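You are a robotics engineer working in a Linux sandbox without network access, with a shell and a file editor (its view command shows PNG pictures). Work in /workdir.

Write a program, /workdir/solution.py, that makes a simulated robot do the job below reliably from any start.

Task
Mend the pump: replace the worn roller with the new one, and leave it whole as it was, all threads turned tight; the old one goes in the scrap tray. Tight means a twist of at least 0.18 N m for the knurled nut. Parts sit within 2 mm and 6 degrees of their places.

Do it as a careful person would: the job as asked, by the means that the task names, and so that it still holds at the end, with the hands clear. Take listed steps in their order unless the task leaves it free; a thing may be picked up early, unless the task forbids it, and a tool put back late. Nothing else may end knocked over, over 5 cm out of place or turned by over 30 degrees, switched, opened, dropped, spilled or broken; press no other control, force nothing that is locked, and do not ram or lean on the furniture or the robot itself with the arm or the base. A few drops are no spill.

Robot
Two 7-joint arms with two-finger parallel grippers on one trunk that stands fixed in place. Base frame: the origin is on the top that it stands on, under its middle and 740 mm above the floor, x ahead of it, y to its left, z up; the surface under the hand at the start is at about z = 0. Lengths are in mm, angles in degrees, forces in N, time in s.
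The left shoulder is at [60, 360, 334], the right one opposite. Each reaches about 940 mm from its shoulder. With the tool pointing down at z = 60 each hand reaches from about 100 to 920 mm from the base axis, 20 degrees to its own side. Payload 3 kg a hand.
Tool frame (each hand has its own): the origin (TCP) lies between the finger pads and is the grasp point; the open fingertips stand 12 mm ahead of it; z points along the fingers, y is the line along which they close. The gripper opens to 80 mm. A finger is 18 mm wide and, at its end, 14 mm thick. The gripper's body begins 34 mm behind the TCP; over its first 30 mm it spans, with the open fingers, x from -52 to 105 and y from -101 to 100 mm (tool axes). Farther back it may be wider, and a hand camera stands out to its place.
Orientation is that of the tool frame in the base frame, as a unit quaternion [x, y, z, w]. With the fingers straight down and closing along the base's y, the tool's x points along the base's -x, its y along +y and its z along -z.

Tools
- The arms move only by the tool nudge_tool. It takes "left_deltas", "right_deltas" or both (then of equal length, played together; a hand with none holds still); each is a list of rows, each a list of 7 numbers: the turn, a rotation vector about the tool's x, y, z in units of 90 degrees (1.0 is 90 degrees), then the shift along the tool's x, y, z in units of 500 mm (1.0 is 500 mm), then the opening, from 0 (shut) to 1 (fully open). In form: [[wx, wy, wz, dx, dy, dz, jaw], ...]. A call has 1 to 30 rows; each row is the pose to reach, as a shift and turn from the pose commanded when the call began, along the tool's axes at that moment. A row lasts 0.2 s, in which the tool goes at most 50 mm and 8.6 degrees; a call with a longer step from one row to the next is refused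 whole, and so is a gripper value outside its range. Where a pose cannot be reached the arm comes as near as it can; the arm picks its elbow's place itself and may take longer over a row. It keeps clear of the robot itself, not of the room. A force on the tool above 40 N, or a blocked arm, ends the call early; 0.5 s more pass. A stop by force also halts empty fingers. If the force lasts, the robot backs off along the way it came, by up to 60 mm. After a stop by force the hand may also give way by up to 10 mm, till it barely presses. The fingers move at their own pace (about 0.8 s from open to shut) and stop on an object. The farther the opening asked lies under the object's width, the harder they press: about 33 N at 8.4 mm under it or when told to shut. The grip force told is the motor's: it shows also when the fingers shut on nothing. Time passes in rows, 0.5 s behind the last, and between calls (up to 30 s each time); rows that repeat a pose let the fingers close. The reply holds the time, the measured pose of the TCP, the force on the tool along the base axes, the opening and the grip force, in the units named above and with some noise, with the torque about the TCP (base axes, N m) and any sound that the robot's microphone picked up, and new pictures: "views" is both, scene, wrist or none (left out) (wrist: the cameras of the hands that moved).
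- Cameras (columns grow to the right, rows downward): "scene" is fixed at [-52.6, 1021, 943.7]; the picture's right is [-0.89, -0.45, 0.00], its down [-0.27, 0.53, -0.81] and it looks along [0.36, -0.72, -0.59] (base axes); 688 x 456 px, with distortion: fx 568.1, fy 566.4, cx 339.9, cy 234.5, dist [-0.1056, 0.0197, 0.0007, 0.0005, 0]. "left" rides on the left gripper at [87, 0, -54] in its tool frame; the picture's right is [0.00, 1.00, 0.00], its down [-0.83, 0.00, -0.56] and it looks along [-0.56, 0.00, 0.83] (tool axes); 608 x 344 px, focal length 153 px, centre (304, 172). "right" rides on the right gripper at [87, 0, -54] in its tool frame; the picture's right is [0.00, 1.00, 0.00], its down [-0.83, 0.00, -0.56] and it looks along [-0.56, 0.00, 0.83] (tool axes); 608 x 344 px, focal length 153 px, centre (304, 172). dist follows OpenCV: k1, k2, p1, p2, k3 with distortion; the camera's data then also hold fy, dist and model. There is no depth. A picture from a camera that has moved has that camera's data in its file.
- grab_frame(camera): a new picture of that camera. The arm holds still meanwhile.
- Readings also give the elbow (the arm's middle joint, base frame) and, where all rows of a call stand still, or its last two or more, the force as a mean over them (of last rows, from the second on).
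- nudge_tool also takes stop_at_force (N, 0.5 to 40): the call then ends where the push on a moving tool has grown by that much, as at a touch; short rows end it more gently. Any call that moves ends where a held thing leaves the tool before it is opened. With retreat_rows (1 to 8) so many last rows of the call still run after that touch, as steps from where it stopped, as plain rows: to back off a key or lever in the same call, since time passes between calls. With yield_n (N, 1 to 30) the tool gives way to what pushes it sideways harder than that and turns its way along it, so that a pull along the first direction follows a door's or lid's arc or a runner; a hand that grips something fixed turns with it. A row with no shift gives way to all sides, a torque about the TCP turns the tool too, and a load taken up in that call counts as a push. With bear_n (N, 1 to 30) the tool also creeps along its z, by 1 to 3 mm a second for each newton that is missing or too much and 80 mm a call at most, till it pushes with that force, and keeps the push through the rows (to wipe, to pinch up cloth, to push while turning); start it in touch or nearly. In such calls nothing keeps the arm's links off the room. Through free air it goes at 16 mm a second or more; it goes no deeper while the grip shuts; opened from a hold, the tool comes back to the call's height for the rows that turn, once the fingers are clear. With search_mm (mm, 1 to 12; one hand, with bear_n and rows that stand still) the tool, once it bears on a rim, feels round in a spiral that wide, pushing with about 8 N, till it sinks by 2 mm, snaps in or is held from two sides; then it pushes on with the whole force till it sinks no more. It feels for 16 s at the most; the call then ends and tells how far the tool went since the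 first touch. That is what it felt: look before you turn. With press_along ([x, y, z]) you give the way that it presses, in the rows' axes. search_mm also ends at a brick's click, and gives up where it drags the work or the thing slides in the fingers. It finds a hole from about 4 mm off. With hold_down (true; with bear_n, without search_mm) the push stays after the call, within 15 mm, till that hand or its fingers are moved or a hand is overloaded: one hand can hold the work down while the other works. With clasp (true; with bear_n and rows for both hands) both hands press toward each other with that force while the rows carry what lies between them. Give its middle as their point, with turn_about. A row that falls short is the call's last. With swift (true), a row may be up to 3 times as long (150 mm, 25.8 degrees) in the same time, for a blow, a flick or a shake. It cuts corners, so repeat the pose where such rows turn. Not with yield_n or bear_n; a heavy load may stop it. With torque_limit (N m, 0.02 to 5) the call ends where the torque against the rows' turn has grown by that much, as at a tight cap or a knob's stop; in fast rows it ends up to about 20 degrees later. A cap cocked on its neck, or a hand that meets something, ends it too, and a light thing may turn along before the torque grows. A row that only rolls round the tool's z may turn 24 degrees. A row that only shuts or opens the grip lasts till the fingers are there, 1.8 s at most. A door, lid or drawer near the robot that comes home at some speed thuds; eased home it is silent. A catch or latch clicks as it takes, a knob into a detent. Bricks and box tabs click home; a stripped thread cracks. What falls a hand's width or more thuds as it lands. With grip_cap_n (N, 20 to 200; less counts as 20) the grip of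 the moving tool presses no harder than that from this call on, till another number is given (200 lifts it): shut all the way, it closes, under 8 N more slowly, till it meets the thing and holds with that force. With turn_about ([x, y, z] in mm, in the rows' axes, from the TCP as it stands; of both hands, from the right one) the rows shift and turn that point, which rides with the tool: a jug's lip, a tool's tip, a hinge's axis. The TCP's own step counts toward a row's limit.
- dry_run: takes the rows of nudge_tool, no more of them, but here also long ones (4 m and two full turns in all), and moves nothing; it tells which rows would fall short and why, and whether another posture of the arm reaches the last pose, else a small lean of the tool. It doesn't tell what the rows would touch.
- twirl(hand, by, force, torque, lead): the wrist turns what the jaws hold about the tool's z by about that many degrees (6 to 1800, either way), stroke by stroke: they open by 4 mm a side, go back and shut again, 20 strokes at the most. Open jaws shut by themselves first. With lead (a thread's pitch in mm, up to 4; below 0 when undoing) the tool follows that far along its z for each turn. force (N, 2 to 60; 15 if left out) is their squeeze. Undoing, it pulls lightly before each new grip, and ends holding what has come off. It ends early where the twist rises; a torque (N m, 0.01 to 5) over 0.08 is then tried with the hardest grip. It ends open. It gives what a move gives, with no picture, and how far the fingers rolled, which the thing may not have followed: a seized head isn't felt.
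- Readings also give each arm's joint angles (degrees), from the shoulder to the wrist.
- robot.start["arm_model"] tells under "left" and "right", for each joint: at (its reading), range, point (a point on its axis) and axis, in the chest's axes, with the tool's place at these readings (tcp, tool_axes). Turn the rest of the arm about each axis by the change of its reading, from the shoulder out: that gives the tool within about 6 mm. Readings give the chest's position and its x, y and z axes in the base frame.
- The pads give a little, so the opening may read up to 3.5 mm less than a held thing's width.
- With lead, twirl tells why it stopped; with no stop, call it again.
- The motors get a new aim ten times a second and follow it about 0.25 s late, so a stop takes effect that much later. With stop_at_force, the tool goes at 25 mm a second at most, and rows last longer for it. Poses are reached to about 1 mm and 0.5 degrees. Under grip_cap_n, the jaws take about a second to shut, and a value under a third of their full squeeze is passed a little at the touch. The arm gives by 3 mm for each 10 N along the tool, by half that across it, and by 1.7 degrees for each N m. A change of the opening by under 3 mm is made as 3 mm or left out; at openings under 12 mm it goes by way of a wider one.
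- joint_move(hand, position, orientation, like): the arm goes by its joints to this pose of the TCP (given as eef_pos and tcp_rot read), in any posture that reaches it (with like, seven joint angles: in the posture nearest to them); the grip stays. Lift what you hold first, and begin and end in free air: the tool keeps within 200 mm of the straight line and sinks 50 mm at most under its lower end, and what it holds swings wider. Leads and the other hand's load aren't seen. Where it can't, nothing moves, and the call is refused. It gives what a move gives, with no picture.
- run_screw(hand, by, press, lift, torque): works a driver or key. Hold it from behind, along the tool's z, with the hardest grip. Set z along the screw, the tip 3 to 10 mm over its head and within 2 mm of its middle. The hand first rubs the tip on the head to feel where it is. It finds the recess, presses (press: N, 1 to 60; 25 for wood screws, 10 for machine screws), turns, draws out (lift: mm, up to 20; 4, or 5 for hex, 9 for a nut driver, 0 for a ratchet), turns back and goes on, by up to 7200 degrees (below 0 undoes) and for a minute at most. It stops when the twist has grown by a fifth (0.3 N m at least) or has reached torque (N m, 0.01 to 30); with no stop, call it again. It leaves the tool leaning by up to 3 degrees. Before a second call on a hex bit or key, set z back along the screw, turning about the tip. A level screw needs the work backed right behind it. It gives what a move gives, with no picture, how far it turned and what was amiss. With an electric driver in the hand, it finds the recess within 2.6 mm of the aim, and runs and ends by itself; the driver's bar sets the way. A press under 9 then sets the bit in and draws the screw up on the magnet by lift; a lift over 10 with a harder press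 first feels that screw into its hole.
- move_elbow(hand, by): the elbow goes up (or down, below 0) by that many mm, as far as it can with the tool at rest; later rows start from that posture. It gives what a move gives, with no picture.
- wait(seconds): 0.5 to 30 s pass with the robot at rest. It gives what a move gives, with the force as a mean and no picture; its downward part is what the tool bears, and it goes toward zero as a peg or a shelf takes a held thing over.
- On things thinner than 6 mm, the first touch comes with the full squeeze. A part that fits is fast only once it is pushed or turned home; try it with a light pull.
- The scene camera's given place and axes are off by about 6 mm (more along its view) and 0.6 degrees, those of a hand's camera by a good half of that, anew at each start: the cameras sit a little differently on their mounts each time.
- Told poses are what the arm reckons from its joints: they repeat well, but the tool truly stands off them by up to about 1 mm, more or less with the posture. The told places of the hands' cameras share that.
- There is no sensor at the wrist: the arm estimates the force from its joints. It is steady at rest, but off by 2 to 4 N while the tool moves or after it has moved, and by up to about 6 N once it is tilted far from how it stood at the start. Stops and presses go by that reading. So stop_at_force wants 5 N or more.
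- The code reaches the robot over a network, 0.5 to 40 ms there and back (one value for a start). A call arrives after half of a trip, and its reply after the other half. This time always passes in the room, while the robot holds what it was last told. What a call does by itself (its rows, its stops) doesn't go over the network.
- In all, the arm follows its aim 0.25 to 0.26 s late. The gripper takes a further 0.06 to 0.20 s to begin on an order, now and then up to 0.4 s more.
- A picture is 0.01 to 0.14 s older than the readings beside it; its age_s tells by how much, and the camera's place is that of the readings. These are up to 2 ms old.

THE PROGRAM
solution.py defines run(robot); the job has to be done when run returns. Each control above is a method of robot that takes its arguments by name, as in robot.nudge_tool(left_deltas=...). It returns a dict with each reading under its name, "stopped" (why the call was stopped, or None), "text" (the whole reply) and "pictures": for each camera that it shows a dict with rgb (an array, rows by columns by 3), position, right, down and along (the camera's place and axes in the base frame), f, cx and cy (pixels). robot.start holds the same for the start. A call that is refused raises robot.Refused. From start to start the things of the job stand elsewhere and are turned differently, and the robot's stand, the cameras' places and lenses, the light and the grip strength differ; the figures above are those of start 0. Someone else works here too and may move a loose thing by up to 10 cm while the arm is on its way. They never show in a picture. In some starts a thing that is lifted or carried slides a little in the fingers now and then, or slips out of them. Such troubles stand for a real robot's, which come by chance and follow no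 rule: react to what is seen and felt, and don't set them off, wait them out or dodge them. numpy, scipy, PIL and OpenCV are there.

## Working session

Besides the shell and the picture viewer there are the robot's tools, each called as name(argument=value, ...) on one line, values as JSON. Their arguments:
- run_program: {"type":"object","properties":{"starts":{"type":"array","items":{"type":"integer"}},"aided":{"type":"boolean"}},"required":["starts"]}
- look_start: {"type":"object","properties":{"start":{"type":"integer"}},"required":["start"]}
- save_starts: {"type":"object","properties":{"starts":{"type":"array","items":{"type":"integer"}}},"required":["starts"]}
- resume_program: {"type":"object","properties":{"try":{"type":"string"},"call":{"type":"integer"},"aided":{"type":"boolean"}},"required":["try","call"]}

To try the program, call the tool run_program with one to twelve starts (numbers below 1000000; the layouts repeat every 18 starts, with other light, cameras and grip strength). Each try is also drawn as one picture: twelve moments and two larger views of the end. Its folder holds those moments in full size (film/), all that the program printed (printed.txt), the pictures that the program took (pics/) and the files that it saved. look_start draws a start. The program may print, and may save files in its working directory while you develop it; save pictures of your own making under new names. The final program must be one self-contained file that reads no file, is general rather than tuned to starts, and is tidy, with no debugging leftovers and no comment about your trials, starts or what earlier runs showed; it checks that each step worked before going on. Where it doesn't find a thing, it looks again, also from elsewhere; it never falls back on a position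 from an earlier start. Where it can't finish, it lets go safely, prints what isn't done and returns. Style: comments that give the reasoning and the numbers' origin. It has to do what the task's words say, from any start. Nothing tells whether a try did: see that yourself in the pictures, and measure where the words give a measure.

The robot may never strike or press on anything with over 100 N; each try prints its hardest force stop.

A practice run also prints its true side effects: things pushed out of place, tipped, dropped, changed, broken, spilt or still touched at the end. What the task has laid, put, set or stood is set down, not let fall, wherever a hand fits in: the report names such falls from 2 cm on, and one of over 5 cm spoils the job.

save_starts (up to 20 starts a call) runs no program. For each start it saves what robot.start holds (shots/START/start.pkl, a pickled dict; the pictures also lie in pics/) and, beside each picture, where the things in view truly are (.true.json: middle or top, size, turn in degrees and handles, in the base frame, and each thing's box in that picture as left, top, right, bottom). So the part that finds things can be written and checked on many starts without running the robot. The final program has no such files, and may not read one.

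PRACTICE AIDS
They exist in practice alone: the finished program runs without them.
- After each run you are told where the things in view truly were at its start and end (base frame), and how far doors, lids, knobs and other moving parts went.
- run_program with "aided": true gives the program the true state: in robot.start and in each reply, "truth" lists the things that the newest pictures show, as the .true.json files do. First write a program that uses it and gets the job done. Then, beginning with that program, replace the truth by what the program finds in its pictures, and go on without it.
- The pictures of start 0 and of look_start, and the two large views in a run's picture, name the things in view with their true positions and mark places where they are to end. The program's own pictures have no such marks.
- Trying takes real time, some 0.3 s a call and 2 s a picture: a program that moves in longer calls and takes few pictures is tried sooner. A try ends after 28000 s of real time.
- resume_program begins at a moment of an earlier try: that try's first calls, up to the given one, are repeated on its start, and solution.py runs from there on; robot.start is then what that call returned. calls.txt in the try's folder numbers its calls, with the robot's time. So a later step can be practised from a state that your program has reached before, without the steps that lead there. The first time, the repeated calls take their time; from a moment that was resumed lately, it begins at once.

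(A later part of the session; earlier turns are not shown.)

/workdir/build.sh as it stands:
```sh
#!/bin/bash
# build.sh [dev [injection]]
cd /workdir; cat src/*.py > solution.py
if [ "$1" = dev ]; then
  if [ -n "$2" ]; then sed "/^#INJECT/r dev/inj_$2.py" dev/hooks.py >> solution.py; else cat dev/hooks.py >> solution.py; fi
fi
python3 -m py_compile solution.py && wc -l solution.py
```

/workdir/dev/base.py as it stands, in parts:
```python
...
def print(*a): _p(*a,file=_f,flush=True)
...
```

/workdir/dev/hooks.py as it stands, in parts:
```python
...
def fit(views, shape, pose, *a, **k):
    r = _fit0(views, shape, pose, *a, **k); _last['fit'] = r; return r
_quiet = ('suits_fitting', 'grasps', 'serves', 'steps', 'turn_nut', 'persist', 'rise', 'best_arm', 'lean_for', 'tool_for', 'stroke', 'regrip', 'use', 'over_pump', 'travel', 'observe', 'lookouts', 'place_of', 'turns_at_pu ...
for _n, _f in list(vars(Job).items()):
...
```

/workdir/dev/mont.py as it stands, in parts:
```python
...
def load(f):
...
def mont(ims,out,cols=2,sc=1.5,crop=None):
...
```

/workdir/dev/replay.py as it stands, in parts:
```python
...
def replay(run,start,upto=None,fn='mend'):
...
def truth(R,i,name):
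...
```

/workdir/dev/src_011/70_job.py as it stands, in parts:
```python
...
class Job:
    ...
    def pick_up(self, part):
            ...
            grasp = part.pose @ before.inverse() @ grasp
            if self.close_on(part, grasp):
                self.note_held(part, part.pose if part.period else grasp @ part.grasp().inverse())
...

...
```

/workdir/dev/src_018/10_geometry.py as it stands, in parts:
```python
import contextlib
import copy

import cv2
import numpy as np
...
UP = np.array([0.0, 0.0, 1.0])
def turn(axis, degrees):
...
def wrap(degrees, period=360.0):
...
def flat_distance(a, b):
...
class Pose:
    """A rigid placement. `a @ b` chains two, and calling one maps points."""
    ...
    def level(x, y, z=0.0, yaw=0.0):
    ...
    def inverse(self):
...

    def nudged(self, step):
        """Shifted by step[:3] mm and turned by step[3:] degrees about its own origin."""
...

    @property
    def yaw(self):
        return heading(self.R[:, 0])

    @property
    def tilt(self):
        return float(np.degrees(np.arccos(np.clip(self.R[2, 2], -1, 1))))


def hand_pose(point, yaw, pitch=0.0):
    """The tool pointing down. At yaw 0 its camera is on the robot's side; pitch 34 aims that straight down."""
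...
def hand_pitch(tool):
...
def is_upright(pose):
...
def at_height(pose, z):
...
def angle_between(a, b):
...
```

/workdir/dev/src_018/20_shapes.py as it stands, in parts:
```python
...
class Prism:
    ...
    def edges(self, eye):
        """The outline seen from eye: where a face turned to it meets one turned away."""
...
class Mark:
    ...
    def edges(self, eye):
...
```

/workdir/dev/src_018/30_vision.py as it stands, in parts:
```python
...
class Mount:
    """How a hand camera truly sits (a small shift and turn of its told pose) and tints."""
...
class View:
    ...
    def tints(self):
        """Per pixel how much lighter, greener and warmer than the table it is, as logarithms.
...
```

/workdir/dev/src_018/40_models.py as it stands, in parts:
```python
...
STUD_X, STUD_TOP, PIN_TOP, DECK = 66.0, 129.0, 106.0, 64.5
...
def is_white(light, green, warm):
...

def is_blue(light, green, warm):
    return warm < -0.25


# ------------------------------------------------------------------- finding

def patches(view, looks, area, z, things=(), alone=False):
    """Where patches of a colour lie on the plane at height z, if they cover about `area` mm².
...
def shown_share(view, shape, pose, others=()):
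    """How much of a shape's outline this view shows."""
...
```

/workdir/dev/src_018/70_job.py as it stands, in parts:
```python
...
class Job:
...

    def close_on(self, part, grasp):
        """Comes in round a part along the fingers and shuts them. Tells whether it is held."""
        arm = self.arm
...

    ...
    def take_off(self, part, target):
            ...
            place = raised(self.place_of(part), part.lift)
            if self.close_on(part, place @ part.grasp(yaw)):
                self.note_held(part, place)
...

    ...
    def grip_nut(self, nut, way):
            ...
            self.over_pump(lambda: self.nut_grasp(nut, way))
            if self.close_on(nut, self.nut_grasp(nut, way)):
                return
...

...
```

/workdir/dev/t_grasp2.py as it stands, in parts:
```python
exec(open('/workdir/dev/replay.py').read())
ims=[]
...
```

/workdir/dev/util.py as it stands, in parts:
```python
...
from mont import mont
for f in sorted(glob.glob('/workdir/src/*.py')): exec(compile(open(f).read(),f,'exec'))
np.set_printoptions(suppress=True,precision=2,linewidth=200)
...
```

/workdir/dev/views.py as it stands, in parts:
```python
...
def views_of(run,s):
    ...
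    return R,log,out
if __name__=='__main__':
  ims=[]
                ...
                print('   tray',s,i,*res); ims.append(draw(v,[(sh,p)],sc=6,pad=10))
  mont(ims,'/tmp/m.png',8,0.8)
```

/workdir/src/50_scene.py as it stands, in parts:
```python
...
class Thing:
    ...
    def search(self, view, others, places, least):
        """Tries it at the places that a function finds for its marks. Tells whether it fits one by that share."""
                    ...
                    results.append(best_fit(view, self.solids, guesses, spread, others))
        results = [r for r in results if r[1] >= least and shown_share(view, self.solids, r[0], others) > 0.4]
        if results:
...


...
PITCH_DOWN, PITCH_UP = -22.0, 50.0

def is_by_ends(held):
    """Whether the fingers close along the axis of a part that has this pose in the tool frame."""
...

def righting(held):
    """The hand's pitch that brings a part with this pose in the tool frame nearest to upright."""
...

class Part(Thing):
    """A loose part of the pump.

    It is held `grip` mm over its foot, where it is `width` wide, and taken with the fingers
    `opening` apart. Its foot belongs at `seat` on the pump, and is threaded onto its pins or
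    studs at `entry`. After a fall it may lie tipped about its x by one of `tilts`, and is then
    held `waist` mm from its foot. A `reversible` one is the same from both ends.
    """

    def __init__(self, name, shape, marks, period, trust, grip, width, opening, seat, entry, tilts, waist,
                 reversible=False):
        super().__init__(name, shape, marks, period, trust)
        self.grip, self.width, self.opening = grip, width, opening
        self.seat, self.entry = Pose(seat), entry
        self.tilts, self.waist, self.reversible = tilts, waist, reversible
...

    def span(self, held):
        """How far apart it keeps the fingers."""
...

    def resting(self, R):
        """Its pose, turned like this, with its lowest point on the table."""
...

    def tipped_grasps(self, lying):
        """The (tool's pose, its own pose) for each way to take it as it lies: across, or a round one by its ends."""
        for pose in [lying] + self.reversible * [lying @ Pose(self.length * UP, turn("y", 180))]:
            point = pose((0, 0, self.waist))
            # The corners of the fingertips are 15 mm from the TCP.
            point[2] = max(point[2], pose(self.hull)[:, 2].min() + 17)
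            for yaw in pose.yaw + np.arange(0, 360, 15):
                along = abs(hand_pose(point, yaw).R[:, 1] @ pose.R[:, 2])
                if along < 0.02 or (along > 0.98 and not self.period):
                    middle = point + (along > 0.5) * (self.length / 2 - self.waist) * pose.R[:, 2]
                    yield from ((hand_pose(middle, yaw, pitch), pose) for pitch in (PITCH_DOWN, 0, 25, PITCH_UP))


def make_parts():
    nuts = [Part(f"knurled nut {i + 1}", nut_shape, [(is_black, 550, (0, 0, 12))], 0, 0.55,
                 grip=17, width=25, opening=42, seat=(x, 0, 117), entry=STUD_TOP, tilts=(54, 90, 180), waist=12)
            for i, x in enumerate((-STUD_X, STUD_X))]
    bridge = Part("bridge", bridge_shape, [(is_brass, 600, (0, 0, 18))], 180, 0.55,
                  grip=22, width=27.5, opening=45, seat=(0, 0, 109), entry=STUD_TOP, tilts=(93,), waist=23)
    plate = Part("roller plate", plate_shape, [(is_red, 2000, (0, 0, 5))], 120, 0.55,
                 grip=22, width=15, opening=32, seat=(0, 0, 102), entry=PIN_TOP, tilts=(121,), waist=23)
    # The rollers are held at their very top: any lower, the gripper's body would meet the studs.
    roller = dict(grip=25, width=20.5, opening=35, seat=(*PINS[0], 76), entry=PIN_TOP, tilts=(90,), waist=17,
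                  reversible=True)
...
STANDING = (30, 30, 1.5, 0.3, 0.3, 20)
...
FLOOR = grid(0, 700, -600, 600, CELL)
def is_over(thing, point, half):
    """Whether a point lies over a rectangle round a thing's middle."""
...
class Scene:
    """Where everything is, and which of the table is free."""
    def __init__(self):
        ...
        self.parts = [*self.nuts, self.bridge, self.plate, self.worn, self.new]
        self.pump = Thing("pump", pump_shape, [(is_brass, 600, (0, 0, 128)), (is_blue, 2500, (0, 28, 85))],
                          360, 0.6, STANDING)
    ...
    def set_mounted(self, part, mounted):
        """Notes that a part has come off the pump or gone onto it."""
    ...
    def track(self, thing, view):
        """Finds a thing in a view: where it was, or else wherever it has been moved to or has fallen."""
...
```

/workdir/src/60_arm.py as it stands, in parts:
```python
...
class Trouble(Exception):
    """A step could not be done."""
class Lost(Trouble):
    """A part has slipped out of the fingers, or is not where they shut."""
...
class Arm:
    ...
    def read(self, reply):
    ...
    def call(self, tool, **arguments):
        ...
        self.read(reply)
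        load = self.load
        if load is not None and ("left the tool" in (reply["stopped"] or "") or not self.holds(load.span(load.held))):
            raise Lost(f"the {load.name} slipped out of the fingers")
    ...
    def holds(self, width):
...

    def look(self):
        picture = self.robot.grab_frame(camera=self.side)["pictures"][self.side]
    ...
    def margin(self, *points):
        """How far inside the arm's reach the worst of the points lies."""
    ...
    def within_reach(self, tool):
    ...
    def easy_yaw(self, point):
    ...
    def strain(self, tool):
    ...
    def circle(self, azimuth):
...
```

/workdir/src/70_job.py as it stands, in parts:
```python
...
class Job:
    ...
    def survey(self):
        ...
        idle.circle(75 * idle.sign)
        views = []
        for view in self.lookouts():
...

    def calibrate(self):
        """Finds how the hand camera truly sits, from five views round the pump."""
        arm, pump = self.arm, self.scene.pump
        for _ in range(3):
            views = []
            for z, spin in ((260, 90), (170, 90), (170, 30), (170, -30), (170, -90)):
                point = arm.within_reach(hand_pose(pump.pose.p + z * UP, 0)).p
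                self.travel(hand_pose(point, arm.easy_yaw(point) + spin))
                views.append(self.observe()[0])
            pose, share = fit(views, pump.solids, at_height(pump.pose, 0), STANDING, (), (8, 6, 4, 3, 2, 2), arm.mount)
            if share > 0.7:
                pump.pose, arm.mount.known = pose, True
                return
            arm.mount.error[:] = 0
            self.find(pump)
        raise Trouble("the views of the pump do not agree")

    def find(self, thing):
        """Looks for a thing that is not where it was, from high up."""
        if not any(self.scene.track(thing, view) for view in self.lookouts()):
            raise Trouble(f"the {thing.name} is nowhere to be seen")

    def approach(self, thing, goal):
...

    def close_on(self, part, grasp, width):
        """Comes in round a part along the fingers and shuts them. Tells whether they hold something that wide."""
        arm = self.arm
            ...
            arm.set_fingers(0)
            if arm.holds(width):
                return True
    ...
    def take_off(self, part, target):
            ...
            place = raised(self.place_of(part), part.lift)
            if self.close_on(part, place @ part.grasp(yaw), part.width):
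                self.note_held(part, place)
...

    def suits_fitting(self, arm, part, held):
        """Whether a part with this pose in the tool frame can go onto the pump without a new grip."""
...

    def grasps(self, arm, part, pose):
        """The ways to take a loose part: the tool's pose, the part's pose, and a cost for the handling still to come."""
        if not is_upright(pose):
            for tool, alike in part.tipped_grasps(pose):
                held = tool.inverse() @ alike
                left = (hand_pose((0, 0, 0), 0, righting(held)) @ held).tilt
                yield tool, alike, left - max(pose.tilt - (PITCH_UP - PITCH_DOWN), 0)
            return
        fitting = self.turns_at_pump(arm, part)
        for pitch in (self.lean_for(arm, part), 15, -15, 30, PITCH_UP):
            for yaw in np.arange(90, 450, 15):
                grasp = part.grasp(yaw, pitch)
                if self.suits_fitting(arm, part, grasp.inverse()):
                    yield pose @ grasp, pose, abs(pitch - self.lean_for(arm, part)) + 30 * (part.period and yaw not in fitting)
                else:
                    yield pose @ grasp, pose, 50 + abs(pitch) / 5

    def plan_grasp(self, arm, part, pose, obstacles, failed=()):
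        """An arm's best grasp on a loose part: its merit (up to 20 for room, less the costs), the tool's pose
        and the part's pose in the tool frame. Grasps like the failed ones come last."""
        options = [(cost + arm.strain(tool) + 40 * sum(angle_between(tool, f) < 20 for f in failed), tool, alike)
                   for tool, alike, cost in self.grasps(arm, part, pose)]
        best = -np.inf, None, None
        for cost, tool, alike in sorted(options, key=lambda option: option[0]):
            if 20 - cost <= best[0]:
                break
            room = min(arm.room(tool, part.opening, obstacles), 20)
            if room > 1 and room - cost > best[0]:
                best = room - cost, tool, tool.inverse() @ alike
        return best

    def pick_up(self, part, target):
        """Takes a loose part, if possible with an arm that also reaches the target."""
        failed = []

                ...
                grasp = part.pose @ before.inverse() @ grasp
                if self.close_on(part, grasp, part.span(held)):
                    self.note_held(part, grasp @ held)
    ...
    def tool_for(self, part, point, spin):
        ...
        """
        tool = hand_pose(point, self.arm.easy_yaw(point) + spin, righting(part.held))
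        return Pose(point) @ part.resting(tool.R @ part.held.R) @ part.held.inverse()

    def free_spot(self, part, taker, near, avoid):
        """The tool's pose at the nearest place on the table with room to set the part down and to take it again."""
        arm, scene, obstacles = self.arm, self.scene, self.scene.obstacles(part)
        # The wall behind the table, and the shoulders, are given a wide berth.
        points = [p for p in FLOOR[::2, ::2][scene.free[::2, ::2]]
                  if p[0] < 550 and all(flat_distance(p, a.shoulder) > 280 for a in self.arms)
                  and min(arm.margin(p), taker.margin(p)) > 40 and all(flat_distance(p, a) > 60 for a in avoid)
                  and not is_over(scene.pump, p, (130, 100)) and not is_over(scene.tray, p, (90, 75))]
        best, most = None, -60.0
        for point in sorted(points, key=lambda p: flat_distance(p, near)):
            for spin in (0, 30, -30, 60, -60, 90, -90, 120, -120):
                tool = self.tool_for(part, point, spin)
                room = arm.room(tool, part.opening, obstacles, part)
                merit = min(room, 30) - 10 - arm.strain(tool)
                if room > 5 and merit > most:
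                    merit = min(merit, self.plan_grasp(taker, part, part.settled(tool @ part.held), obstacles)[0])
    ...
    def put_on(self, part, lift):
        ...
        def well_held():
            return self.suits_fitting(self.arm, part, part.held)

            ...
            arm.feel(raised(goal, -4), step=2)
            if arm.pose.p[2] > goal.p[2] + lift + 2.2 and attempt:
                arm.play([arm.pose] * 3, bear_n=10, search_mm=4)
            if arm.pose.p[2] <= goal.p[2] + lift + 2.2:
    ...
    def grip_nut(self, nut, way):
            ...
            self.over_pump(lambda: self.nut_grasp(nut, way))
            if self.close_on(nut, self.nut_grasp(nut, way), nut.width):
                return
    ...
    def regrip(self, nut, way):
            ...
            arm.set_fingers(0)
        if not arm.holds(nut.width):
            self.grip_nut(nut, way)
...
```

View /tmp/m2.png

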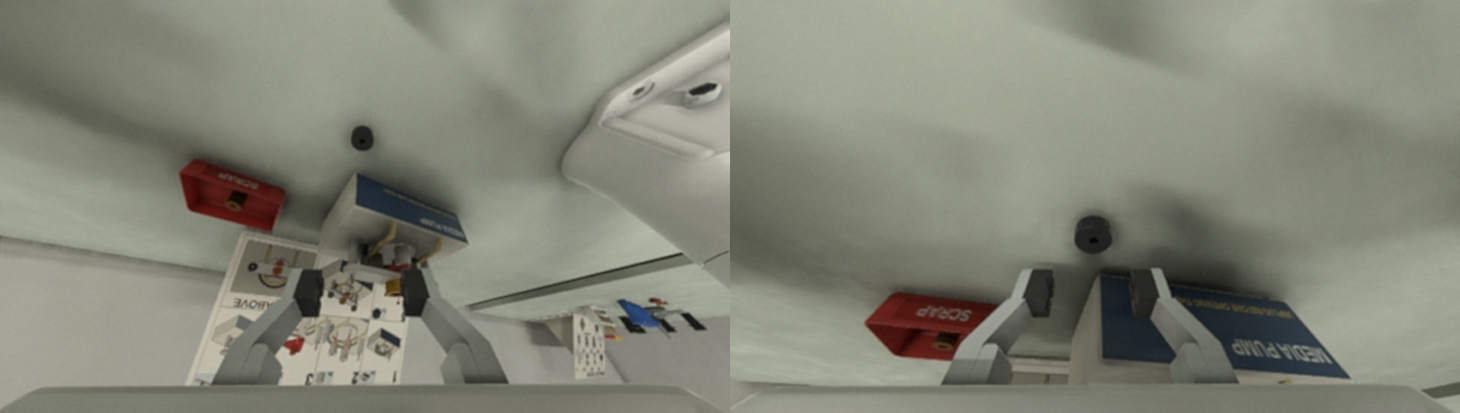

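```bash
cd /workdir && cat > dev/ed.py <<'E'
S='/workdir/src/50_scene.py'; A='/workdir/src/60_arm.py'; J='/workdir/src/70_job.py'; M='/workdir/src/40_models.py'; V='/workdir/src/30_vision.py'
def sub(path, old, new):
    s=open(path).read(); assert s.count(old)==1, (path, s.count(old), old[:60]); open(path,'w').write(s.replace(old,new))
def between(path, a, b, new):
    s=open(path).read(); i=s.index(a); j=s.index(b,i); open(path,'w').write(s[:i]+new+s[j:])
E
python3 - <<'E'
exec(open('/workdir/dev/ed.py').read())
between(S,'def is_by_ends(held):','class Part(Thing):','''def righting(held, present):
    """The hand's pitch that brings a part with this pose in the tool frame nearest to upright.

    No pitch helps unless the fingers close across the part's axis; the present one is kept then.
    """
    if abs(held.R[1, 2]) > 0.1:
        return present
    return float(np.clip(hand_pitch(held.inverse()), PITCH_DOWN, PITCH_UP))


''')
sub(S,'''    It is held `grip` mm over its foot, where it is `width` wide, and taken with the fingers
    `opening` apart. Its foot belongs at `seat` on the pump, and is threaded onto its pins or
    studs at `entry`. After a fall it may lie tipped about its x by one of `tilts`, and is then
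    held `waist` mm from its foot. A `reversible` one is the same from both ends.
    """

    def __init__(self, name, shape, marks, period, trust, grip, width, opening, seat, entry, tilts, waist,
                 reversible=False):
        super().__init__(name, shape, marks, period, trust)
        self.grip, self.width, self.opening = grip, width, opening
''','''    It is held `grip` mm over its foot, where it is `width` wide, and taken with `play` mm beside
    each finger. Its foot belongs at `seat` on the pump, and is threaded onto its pins or studs at
    `entry`. After a fall it may lie tipped about its x by one of `tilts`, and is then held `waist`
    mm from its foot. A `reversible` one is the same from both ends.
    """

    def __init__(self, name, shape, marks, period, trust, grip, width, play, seat, entry, tilts, waist,
                 reversible=False):
        super().__init__(name, shape, marks, period, trust)
        self.grip, self.width, self.play = grip, width, play
''')
between(S,'    def span(self, held):','    def resting(self, R):','''    @property
    def opening(self):
        """How far apart the fingers are set for it. Lying askew between them it takes more room."""
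        return self.width + 2 * self.play + 8 * self.fallen

    def explains(self, gap):
        """Whether shut fingers that stand this far apart can be holding it. The pads give by up to 3.5 mm."""
        return 11 < gap < self.opening - 4 if self.fallen else -4.5 < gap - self.width < 3

''')
between(S,'    def tipped_grasps(self, lying):','def make_parts','''    def tipped_grasps(self, lying):
        """The ways to take it as it lies: the tool's pose, its own pose, and how far askew the fingers close.

        They close across its axis; on a round part also along it or at any angle between.
        """
        for pose in [lying] + self.reversible * [lying @ Pose(self.length * UP, turn("y", 180))]:
            for yaw in range(0, 360, 15):
                along = abs(hand_pose((0, 0, 0), pose.yaw + yaw).R[:, 1] @ pose.R[:, 2])
                if along < 0.02 or not self.period:
                    point = pose((0, 0, self.waist if along < 0.02 else self.length / 2))
                    # The corners of the fingertips are 15 mm from the TCP.
                    point[2] = max(point[2], pose(self.hull)[:, 2].min() + 17)
                    for pitch in (PITCH_DOWN, 0, 25, PITCH_UP):
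                        yield hand_pose(point, pose.yaw + yaw, pitch), pose, abs(wrap(yaw, 90)) * (along > 0.02)


''')
sub(S,'grip=17, width=25, opening=42,','grip=17, width=25, play=8.5,')
sub(S,'width=27.5, opening=45,','width=27.5, play=8.75,')
sub(S,'width=15, opening=32,','width=15, play=8.5,')
sub(S,'width=20.5, opening=35,','width=20.5, play=7.25,')
between(A,'        load = self.load\n','    def look(self):','''        if self.load is not None and ("left the tool" in (reply["stopped"] or "") or not self.load.explains(self.gap)):
            raise Lost(f"the {self.load.name} slipped out of the fingers")
        return reply

''')
sub(J,'''    def close_on(self, part, grasp, width):
        """Comes in round a part along the fingers and shuts them. Tells whether they hold something that wide."""''','''    def close_on(self, part, grasp):
        """Comes in round a part along the fingers and shuts them. Tells whether it is held."""''')
sub(J,'if arm.holds(width):','if part.explains(arm.gap):')
sub(J,'part.grasp(yaw), part.width):','part.grasp(yaw)):')
sub(J,'self.nut_grasp(nut, way), nut.width):','self.nut_grasp(nut, way)):')
sub(J,'if not arm.holds(nut.width):','if not nut.explains(arm.gap):')
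sub(J,'self.close_on(part, grasp, part.span(held)):','self.close_on(part, grasp):')
sub(J,'spin, righting(part.held))','spin, righting(part.held, hand_pitch(self.arm.pose)))')
between(J,'    def grasps(self, arm, part, pose):','    def pick_up(self','''    def grasps(self, arm, part, pose):
        """The ways to take a loose part: the tool's pose, the part's pose, and a cost for the handling to come."""
        if is_upright(pose):
            fitting, lean = self.turns_at_pump(arm, part), self.lean_for(arm, part)
            for pitch, yaw in itertools.product((lean, 15, -15, 30, PITCH_UP), range(90, 450, 15)):
                grasp = part.grasp(yaw, pitch)
                cost = 30 * (part.period and yaw not in fitting) if self.suits(arm, part, grasp.inverse()) else 50
                yield pose @ grasp, pose, cost + abs(pitch - lean) / 5
        else:
            # The cost is the tilt that it keeps, beyond what the best grasp would leave.
            for tool, alike, askew in part.tipped_grasps(pose):
                held = tool.inverse() @ alike
                kept = (hand_pose((0, 0, 0), 0, righting(held, hand_pitch(tool))) @ held).tilt
                yield tool, alike, kept - max(pose.tilt - (PITCH_UP - PITCH_DOWN), 0) + askew

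    def plan_grasp(self, arm, part, pose, obstacles, failed=()):
        """An arm's best grasp on a loose part: its merit, the tool's pose, and the part's pose in the tool frame.

        The merit is up to 20 for room, less the costs. Grasps like the failed ones come last.
        """
        options = [(cost + arm.strain(tool) + 40 * sum(angle_between(tool, f) < 20 for f in failed), tool, alike)
                   for tool, alike, cost in self.grasps(arm, part, pose)]
        best = -np.inf, None, None
        for cost, tool, alike in sorted(options, key=lambda option: option[0]):
            if 20 - cost <= best[0]:
                break
            room = arm.room(tool, part.opening, obstacles)
            # The errors of sight and of the arm can use up 4 mm.
            merit = min(room, 20) - 20 * max(4 - room, 0) - cost
            if room > 0 and merit > best[0]:
                best = merit, tool, tool.inverse() @ alike
        return best

''')
sub(J,'def suits_fitting(','def suits(')
sub(J,'self.suits_fitting(self.arm','self.suits(self.arm')
between(J,'    def free_spot(self','        best, most = None, -60.0','''    def free_spot(self, part, taker, near, avoid):
        """The tool's pose at a place on the table with room to set the part down and to take it again."""
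        arm, scene, obstacles = self.arm, self.scene, self.scene.obstacles(part)
        # The wall behind the table, and the shoulders, are given a wide berth.
        points = [p for p in FLOOR[::2, ::2][scene.free[::2, ::2]]
                  if p[0] < 550 and all(flat_distance(p, a.shoulder) > 280 for a in self.arms)
                  and min(arm.margin(p), taker.margin(p)) > 40 and all(flat_distance(p, a) > 60 for a in avoid)
                  and not is_over(scene.pump, p, (130, 100)) and not is_over(scene.tray, p, (90, 75))]

        def appeal(point):
            """Open table round a place keeps the part in reach of the hand even if it rolls or is moved."""
            gaps = np.linalg.norm(obstacles[:, :2] - point[:2], axis=1) + 70 * (obstacles[:, 2] < 32)
            return min(gaps.min(), 150) - 0.2 * flat_distance(point, near)

''')
sub(J,'sorted(points, key=lambda p: flat_distance(p, near)):','sorted(points, key=appeal, reverse=True):')
between(J,'    def calibrate(self):','    def find(self, thing):','''    def calibrate(self):
        """Finds how the hand camera truly sits, from views round the pump.

        Each view is added to the fit as it comes, so that the next one starts close to its edges.
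        """
        arm, pump = self.arm, self.scene.pump
        for _ in range(3):
            views, arm.mount.error = [], np.zeros(6)
            for z, spin in ((260, 90), (170, 90), (170, 55), (170, 10), (170, -40), (170, -90)):
                point = arm.within_reach(hand_pose(pump.pose.p + z * UP, 0)).p
                self.travel(hand_pose(point, arm.easy_yaw(point) + spin))
                views.append(arm.look())
                if len(views) == 1 and not self.scene.track(pump, views[0]):
                    self.find(pump)
                pump.pose, share = fit(views, pump.solids, at_height(pump.pose, 0), STANDING, (),
                                       (8, 6, 4, 3, 2, 2), arm.mount)
            if share > 0.7:
                arm.mount.known = True
                return
        raise Trouble("the views of the pump do not agree")

''')
sub(J,'''            if arm.pose.p[2] > goal.p[2] + lift + 2.2 and attempt:
''','''            # If it has started on, or a new aim has not helped, the hand feels its way further.
            if arm.pose.p[2] > goal.p[2] + lift + 2.2 and (attempt or arm.pose.p[2] < above.p[2] - 10):
''')
s=open('/workdir/src/10_geometry.py').read()
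import glob
for f in glob.glob('/workdir/src/*.py'):
    s=open(f).read()
    if 'import copy\n' in s: open(f,'w').write(s.replace('import copy\n','import copy\nimport itertools\n'))
E
sed -i "s/'suits_fitting'/'suits'/" dev/hooks.py; ./build.sh dev
cat > dev/t_cal.py <<'E'
exec(open('/workdir/dev/views.py').read())
rng=np.random.default_rng(1)
for run,s in [('019',s) for s in range(72,84)]:
    R,log,V=views_of(run,s); L=log.split('\n')
    for j,l in enumerate(L):
        if re.search(r'^\s*\d+\s+\S+\s+calibrate\s*$',l):
            i0=int(l.split()[0]); ids=[i for i in sorted(V) if i>i0][:5]; vs=[V[i] for i in ids]
            sc=Scene(); T={t['name']:t for t in vs[1].truth}; tp=T['media pump']
            if i0>100:
                for p in (*sc.nuts,sc.bridge,sc.plate,sc.worn): sc.set_mounted(p,False)
            out=[]
            for extra in (0,1,2):
                m=Mount(); m.table_colour=vs[0].mount.table_colour
                e=np.r_[rng.normal(0,3,3),rng.normal(0,.3,3)]*(extra>0)
                views=[]; sc.pump.pose=Pose.level(*(np.array(tp['centre'][:2])+rng.normal(0,4,2)),0,tp['yaw']); ok=None
                for v in vs:
                    v=copy.copy(v); v.mount=m; v.told=v.told@Pose().nudged(e); views.append(v)
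                    if len(views)==1: ok=sc.track(sc.pump,v)
                    sc.pump.pose,share=fit(views,sc.pump.solids,at_height(sc.pump.pose,0),STANDING,(),(8,6,4,3,2,2),m)
                out.append(f'{int(ok)} {share:.2f} {sc.pump.pose.p[:2]-tp["centre"][:2]} |e|={np.linalg.norm(m.error[:3]):.1f}')
            print(s,i0,vs[0].side,' | '.join(out))
E
time python3 dev/t_cal.py
```

```text
1772 solution.pyTraceback (most recent call last):
  File "/workdir/dev/t_cal.py", line 1, in <module>
    exec(open('/workdir/dev/views.py').read())
    ~~~~^^^^^^^^^^^^^^^^^^^^^^^^^^^^^^^^^^^^^^
  File "<string>", line 23, in <module>
NameError: name 'worn_roller_shape' is not defined. Did you mean: 'roller_shape'?

real	0m0.717s
user	0m0.830s
sys	0m0.092s
```

```bash
cd /workdir && python3 - <<'E'
s=open('dev/views.py').read(); open('dev/views.py','w').write(s[:s.index("if __name__")])
E
time python3 dev/t_cal.py
```

```text
72 16 right 1 0.91 [-0.44  0.01] |e|=4.7 | 1 0.90 [-0.45  0.01] |e|=4.5 | 1 0.91 [-0.44  0.01] |e|=3.1
72 255 left 1 0.90 [-0.24  0.03] |e|=4.9 | 1 0.90 [-0.25  0.02] |e|=8.5 | 1 0.90 [-0.24  0.03] |e|=7.6
73 16 right 1 0.86 [0.03 0.53] |e|=5.2 | 1 0.86 [0.04 0.53] |e|=6.4 | 1 0.86 [0.13 0.52] |e|=4.8
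74 15 right 1 0.91 [0.44 0.27] |e|=6.1 | 1 0.91 [0.43 0.27] |e|=4.3 | 1 0.91 [0.44 0.27] |e|=9.1
74 271 left 1 0.90 [0.16 0.1 ] |e|=5.0 | 1 0.90 [ 0.02 -0.02] |e|=7.0 | 1 0.90 [0.28 0.2 ] |e|=4.5
75 16 right 1 0.89 [-0.01  0.19] |e|=5.9 | 1 0.89 [-0.01  0.19] |e|=5.3 | 1 0.89 [-0.02  0.2 ] |e|=5.7
75 274 left 0 0.89 [-0.02 -1.45] |e|=7.0 | 1 0.89 [-0.03 -1.45] |e|=6.9 | 0 0.89 [-0.02 -1.45] |e|=10.2
76 16 right 1 0.88 [0.51 0.16] |e|=2.7 | 1 0.88 [0.51 0.15] |e|=2.4 | 1 0.88 [0.51 0.15] |e|=5.6
77 8 left 1 0.87 [ 0.47 -0.3 ] |e|=6.9 | 1 0.87 [ 0.46 -0.3 ] |e|=11.1 | 1 0.87 [ 0.47 -0.31] |e|=8.4
77 265 right 1 0.92 [-0.36  0.13] |e|=3.6 | 1 0.92 [-0.35  0.13] |e|=3.1 | 1 0.92 [-0.35  0.12] |e|=7.3
78 16 right 1 0.87 [0.72 0.71] |e|=4.3 | 1 0.87 [0.7  0.71] |e|=3.9 | 1 0.87 [0.74 0.7 ] |e|=1.6
79 16 right 1 0.90 [-0.64 -0.14] |e|=7.1 | 1 0.90 [-0.66 -0.14] |e|=8.4 | 1 0.90 [-0.62 -0.15] |e|=9.7
80 8 left 1 0.91 [-0.15  0.2 ] |e|=3.8 | 1 0.91 [-0.15  0.2 ] |e|=8.3 | 1 0.91 [-0.14  0.2 ] |e|=4.9
81 8 left 1 0.90 [ 0.12 -0.22] |e|=10.0 | 1 0.90 [ 0.11 -0.23] |e|=8.8 | 1 0.90 [ 0.11 -0.23] |e|=12.5
82 16 right 1 0.84 [ 1.06 -0.52] |e|=4.9 | 1 0.84 [ 1.05 -0.51] |e|=6.1 | 1 0.84 [ 1.07 -0.52] |e|=5.0
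83 15 right 1 0.92 [0.56 0.04] |e|=3.3 | 1 0.92 [0.55 0.03] |e|=9.2 | 1 0.92 [0.56 0.03] |e|=4.6
83 276 left 1 0.91 [-0.12 -0.38] |e|=2.1 | 1 0.91 [-0.12 -0.39] |e|=1.7 | 1 0.91 [-0.11 -0.37] |e|=5.8
real	1m20.487s
user	1m23.368s
sys	0m0.368s
```

```bash
cd /workdir && cat > dev/t_pump.py <<'E'
exec(open('/workdir/dev/views.py').read())
ims=[]
for run,s in [('019',s) for s in (72,74,75,77,83)]:
    R,log,V=views_of(run,s); L=log.split('\n')
    i0=[int(l.split()[0]) for l in L if re.search(r'^\s*\d+\s+\S+\s+calibrate\s*$',l)][-1]
    ids=[i0,i0+2,i0+4]+([293,295,297,299,301] if s==75 else [])
    for i in ids:
        if i not in V: continue
        v=V[i]; tp=truth(R,i,'media pump'); sc=Scene()
        for p in (*sc.nuts,sc.bridge,sc.plate,sc.worn): sc.set_mounted(p,False)
        P=Pose.level(*tp['centre'][:2],0,tp['yaw']); out=[]
        for name,looks,area,mark in (('blue',is_blue,2500,(0,28,85)),('white',is_white,28000,(0,0,DECK))):
            pts=[p for p in patches(v,looks,area,mark[2]) if flat_distance(p,P(mark))<80]
            sc.pump.marks=[(looks,area,mark)]; sc.pump.pose=None
            ok=sc.track(sc.pump,v)
            out.append(f'{name} {[round(flat_distance(p,P(mark))) for p in pts]} {ok and round(flat_distance(sc.pump.pose.p,P.p))}')
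        print(s,i,*out)
        if s==75 and i in (274,278,295,297):
            t=v.tints(); im=v.d['rgb'].copy(); im[is_white(*t)]=(255,255,255); im[is_blue(*t)]=(0,0,255); ims+= [v.d['rgb'],im]
mont(ims,'/tmp/m.png',4,0.7)
E
python3 dev/t_pump.py
```

```text
72 255 blue [] False white [4] 1
72 257 blue [12] 0 white [6] 0
72 259 blue [14] False white [1] 0
74 271 blue [19] 0 white [1] 0
75 274 blue [] False white [5] 6
75 276 blue [] False white [7] 7
75 278 blue [] False white [3] 6
75 293 blue [] False white [6] 6
75 295 blue [] False white [25] 9
75 297 blue [] False white [8] 7
75 299 blue [40] False white [14] False
75 301 blue [] False white [13] 10
77 265 blue [] False white [3] 2
77 267 blue [2] 0 white [1] 0
77 269 blue [3] 1 white [3] 1
83 276 blue [] False white [12] 1
```

View /tmp/m.png

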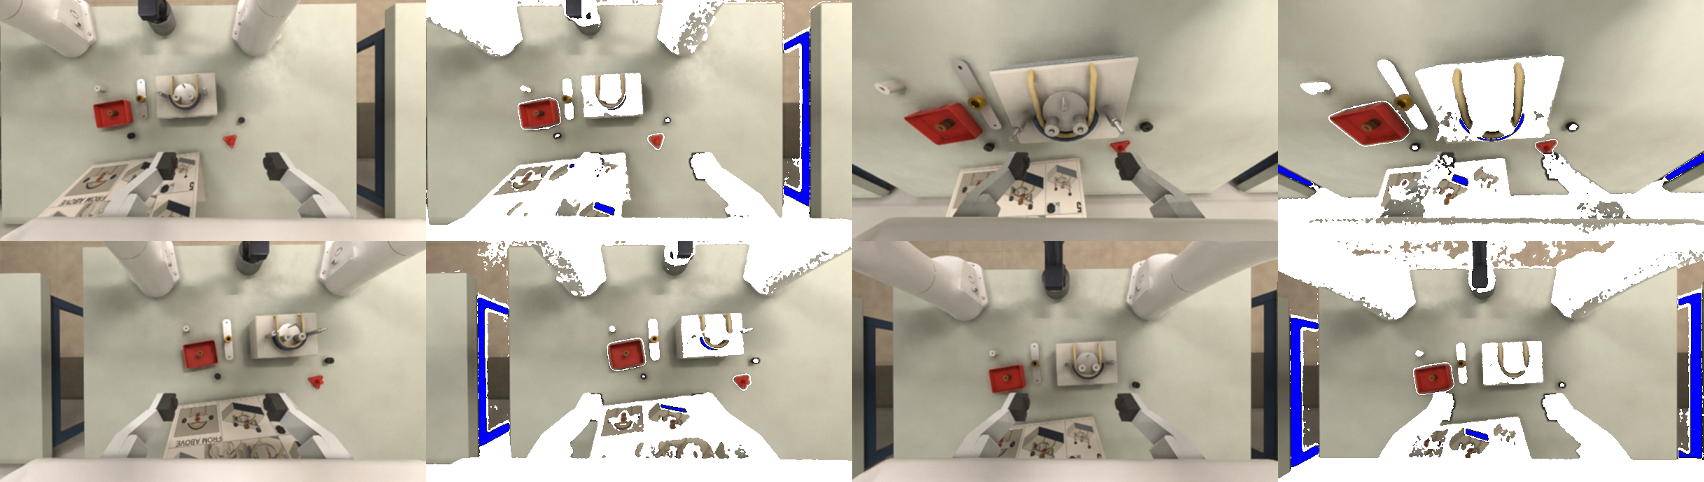

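```bash
cd /workdir && python3 - <<'E'
exec(open('/workdir/dev/ed.py').read())
sub(S,'(is_blue, 2500, (0, 28, 85))','(is_white, 28000, (0, 0, DECK))')
sub(M,'''def is_blue(light, green, warm):
    return warm < -0.25


''','')
sub(J,'''                if len(views) == 1 and not self.scene.track(pump, views[0]):
                    self.find(pump)
''','''                if len(views) == 1:
                    self.scene.track(pump, views[0])
''')
sub(J,'''                arm.mount.known = True
                return
''','''                arm.mount.known = True
                return
            arm.mount.error[:] = 0
            self.find(pump)
''')
sub(J,'views, arm.mount.error = [], np.zeros(6)','views = []')
E
cat > dev/t_pump.py <<'E'
exec(open('/workdir/dev/views.py').read())
for run,s in [('019',s) for s in range(72,84)]:
    R,log,V=views_of(run,s); L=log.split('\n')
    i1=[int(l.split()[0]) for l in L if re.search(r' scrap worn roller',l)]; i2=[int(l.split()[0]) for l in L if re.search(r' install roller plate',l)]
    out=[]
    for i in sorted(V):
        v=V[i]; stripped=bool(i1) and i1[0]<i<(i2[0] if i2 else 999)
        if not(i<14 or stripped): continue
        tp=truth(R,i,'media pump'); sc=Scene(); P=Pose.level(*tp['centre'][:2],0,tp['yaw'])
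        if stripped:
            for p in (*sc.nuts,sc.bridge,sc.plate,sc.worn): sc.set_mounted(p,False)
        if shown_share(v,sc.pump.solids,P)<0.6 or len(out)>7: continue
        ok=sc.track(sc.pump,v)
        if ok:
            a=fit([v],sc.pump.solids,sc.pump.pose,STANDING)[1]; b=fit([v],sc.pump.solids,sc.pump.pose@Pose.level(0,0,0,180),STANDING)[1]
        out.append(f'{i}:'+(f'{wrap(sc.pump.pose.yaw-P.yaw):.0f}/{a:.2f}/{b:.2f}' if ok else '-'))
    print(s,*out)
E
python3 dev/t_pump.py
```

```text
72 255:-0/0.90/0.57 257:-0/0.92/0.58 259:-0/0.91/0.58 263:- 267:- 271:-0/0.91/0.58 276:-0/0.90/0.51 308:-0/0.93/0.50
73 245:- 297:- 305:-
74 246:- 271:0/0.89/0.56 274:-0/0.93/0.55 276:- 280:- 284:- 288:-0/0.86/0.51 319:-0/0.90/0.56
75 246:-0/0.89/0.53 257:-0/0.82/0.56 274:1/0.86/0.58 276:0/0.89/0.54 278:0/0.86/0.48 282:- 286:- 290:0/0.90/0.55
76 259:- 281:0/0.86/0.53 292:-
77 240:0/0.89/0.56 265:-0/0.87/0.56 267:0/0.91/0.57 269:0/0.92/0.55 273:- 277:- 281:- 286:-
78 253:- 295:-
79 249:0/0.94/0.61 284:0/0.97/0.58
80
81 264:-0/0.92/0.56 273:- 286:- 302:-0/0.96/0.57
82 249:-0/0.87/0.48 258:-0/0.82/0.53 304:-0/0.90/0.50 312:-0/0.90/0.52
83 250:-0/0.93/0.58 276:-0/0.91/0.60 279:-0/0.86/0.50 281:- 285:- 289:- 293:- 308:-
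```

```bash
cd /workdir && sed -i 's/if not(i<14 or stripped): continue/if not(i<30): continue/; s/<0.6 or len(out)>7/<0.4 or len(out)>5/' dev/t_pump.py && python3 dev/t_pump.py
```

```text
72 4:-0/0.87/0.66 6:-0/0.93/0.68 8:-0/0.90/0.66 16:0/0.91/0.68 19:0/0.85/0.62 21:0/0.90/0.67
73 4:0/0.83/0.63 6:0/0.84/0.65 8:0/0.88/0.63 16:-0/0.83/0.67 18:-0/0.82/0.60 20:-0/0.89/0.68
74 4:0/0.78/0.65 6:0/0.83/0.63 8:-0/0.88/0.64 15:-0/0.88/0.66 18:-0/0.88/0.67 20:-0/0.88/0.71
75 4:0/0.85/0.64 6:0/0.84/0.64 8:-0/0.86/0.62 16:-0/0.88/0.71 18:-0/0.85/0.63 20:-0/0.91/0.69
76 4:-0/0.91/0.66 6:-0/0.92/0.68 8:-0/0.95/0.69 16:0/0.91/0.69 19:-0/0.84/0.66 21:0/0.90/0.71
77 4:0/0.88/0.69 6:0/0.85/0.63 8:0/0.89/0.62 10:0/0.86/0.65 12:0/0.88/0.68 16:0/0.88/0.62
78 4:-1/0.93/0.67 6:-0/0.93/0.71 8:-0/0.91/0.66 16:0/0.90/0.64 19:0/0.82/0.57 21:-0/0.87/0.67
79 5:- 7:- 9:0/0.91/0.66 16:0/0.83/0.65 18:-0/0.88/0.64 20:-0/0.89/0.72
80 4:-1/0.91/0.69 6:-1/0.92/0.67 8:-1/0.91/0.68 10:-1/0.90/0.65 12:-1/0.94/0.69 16:-0/0.93/0.66
81 4:-0/0.86/0.72 6:-0/0.85/0.72 8:-0/0.87/0.67 10:-0/0.91/0.68 12:-0/0.93/0.68 17:-0/0.90/0.65
82 4:-1/0.92/0.68 6:-1/0.87/0.65 8:-1/0.91/0.66 16:-0/0.81/0.62 18:-0/0.80/0.59 20:-0/0.82/0.65
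83 4:-0/0.86/0.66 6:-0/0.82/0.65 8:-0/0.93/0.66 15:-0/0.90/0.74 17:-0/0.90/0.65 19:-0/0.92/0.70
```

```bash
cd /workdir && python3 - <<'E'
exec(open('/workdir/dev/ed.py').read())
sub(S,'''        results = [r for r in results if r[1] >= least and''','''        if self.period == 360:
            # The pump looks much the same from behind.
            results += [fit([view], self.solids, pose @ Pose.level(0, 0, 0, 180), self.spread, others)
                        for pose, share in results if share > 0.5]
        results = [r for r in results if r[1] >= least and''')
E
cat > dev/t_spot.py <<'E'
exec(open('/workdir/dev/replay.py').read())
import time
ims=[]
for s in range(72,84):
    job,robot=replay('019',s,None,'survey'); sc=job.scene; t=time.time()
    for part in (*sc.nuts,sc.bridge,sc.plate):
        pt=job.place_of(part).p; a=job.best_arm(pt,pt,keep=5); job.arm=a
        part.held=part.grasp(90,job.lean_for(a,part)).inverse(); sc.set_mounted(part,False)
        tool=job.free_spot(part,a,pt,[]); part.pose=tool@part.held; part.held=None
    im=np.full((700,1200,3),255,np.uint8); px=lambda p:(int(600-p[1]),int(700-p[0]))
    for o in sc.obstacles(): cv2.circle(im,px(o),3,(int(max(200-o[2]*.9,0)),)*3,-1)
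    for part in (*sc.nuts,sc.bridge,sc.plate):
        for h in part.pose(part.hull): cv2.circle(im,px(h),3,(255,0,0),-1)
    cv2.putText(im,f'{s} {job.arm.side} {time.time()-t:.1f}s',(20,600),0,1.6,(0,0,255),3); ims.append(im)
mont(ims,'/tmp/m.png',4,0.33)
E
python3 dev/t_spot.py
```

```text
(no output)
```

View /tmp/m.png

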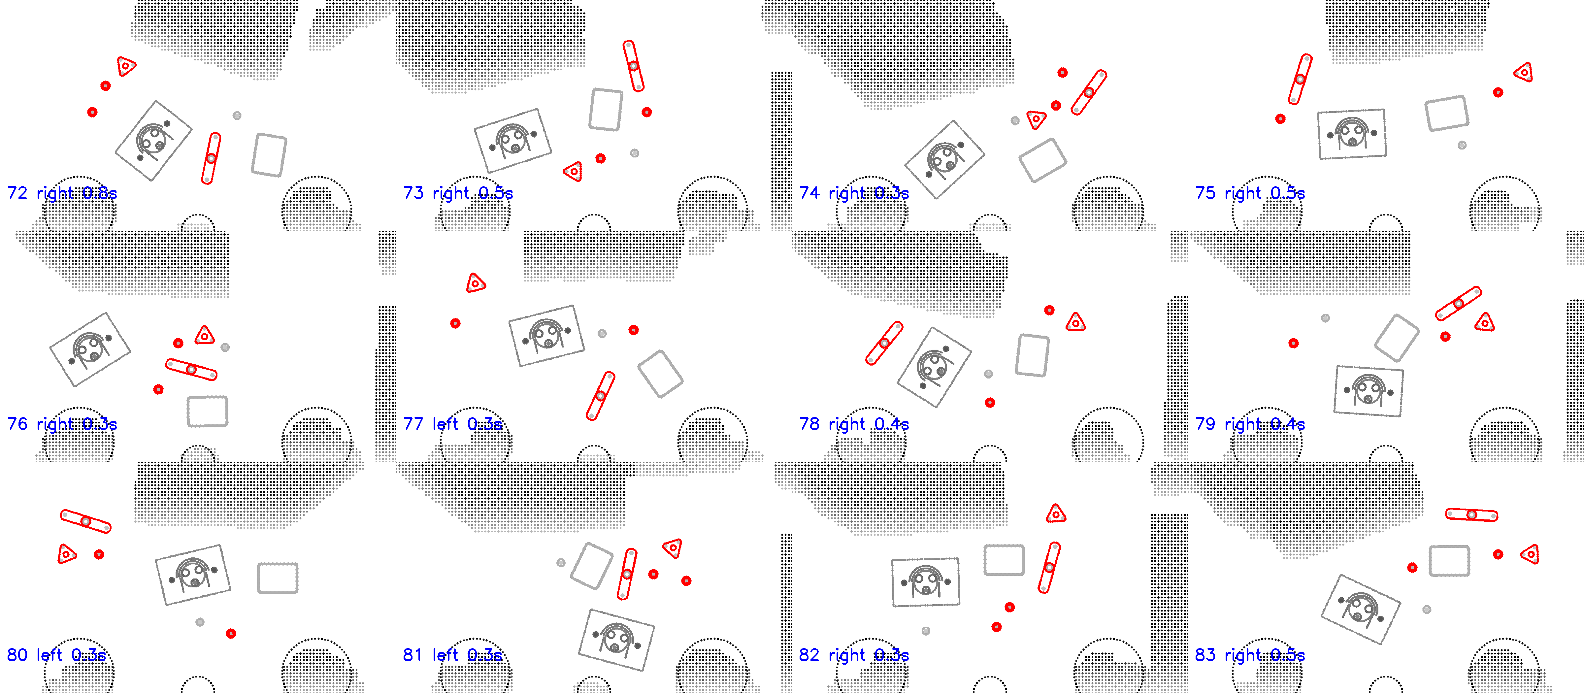

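```bash
cd /workdir && python3 - <<'E'
exec(open('/workdir/dev/ed.py').read())
sub(J,'''            return min(gaps.min(), 150) - 0.2 * flat_distance(point, near)''','''            return min(gaps.min() - part.hull[:, 0].max() / 2, 145) - 0.2 * flat_distance(point, near)''')
E
./build.sh dev; python3 dev/t_grasp.py
```

```text
1774 solution.py
54 knurle0:19/25 0.08s knurle54:22/25 0.05s knurle90:18/25 0.07s knurle180:18/25 0.07s bridge0:17/25 0.07s bridge93:14/25 0.01s roller0:20/25 0.06s roller121:5/25 0.01s worn r0:21/25 0.05s worn r90:22/25 0.09s
55 knurle0:15/25 0.10s knurle54:16/25 0.08s knurle90:11/25 0.10s knurle180:8/25 0.12s bridge0:10/25 0.12s bridge93:11/25 0.01s roller0:17/25 0.09s roller121:5/25 0.01s worn r0:12/25 0.11s worn r90:11/25 0.19s
62 knurle0:14/25 0.10s knurle54:19/25 0.06s knurle90:18/25 0.06s knurle180:20/25 0.07s bridge0:15/25 0.10s bridge93:12/25 0.01s roller0:18/25 0.08s roller121:19/25 0.01s worn r0:18/25 0.08s worn r90:20/25 0.13s
68 knurle0:13/25 0.12s knurle54:11/25 0.10s knurle90:13/25 0.09s knurle180:14/25 0.09s bridge0:11/25 0.10s bridge93:9/25 0.01s roller0:14/25 0.11s roller121:7/25 0.01s worn r0:17/25 0.08s worn r90:12/25 0.17s
```

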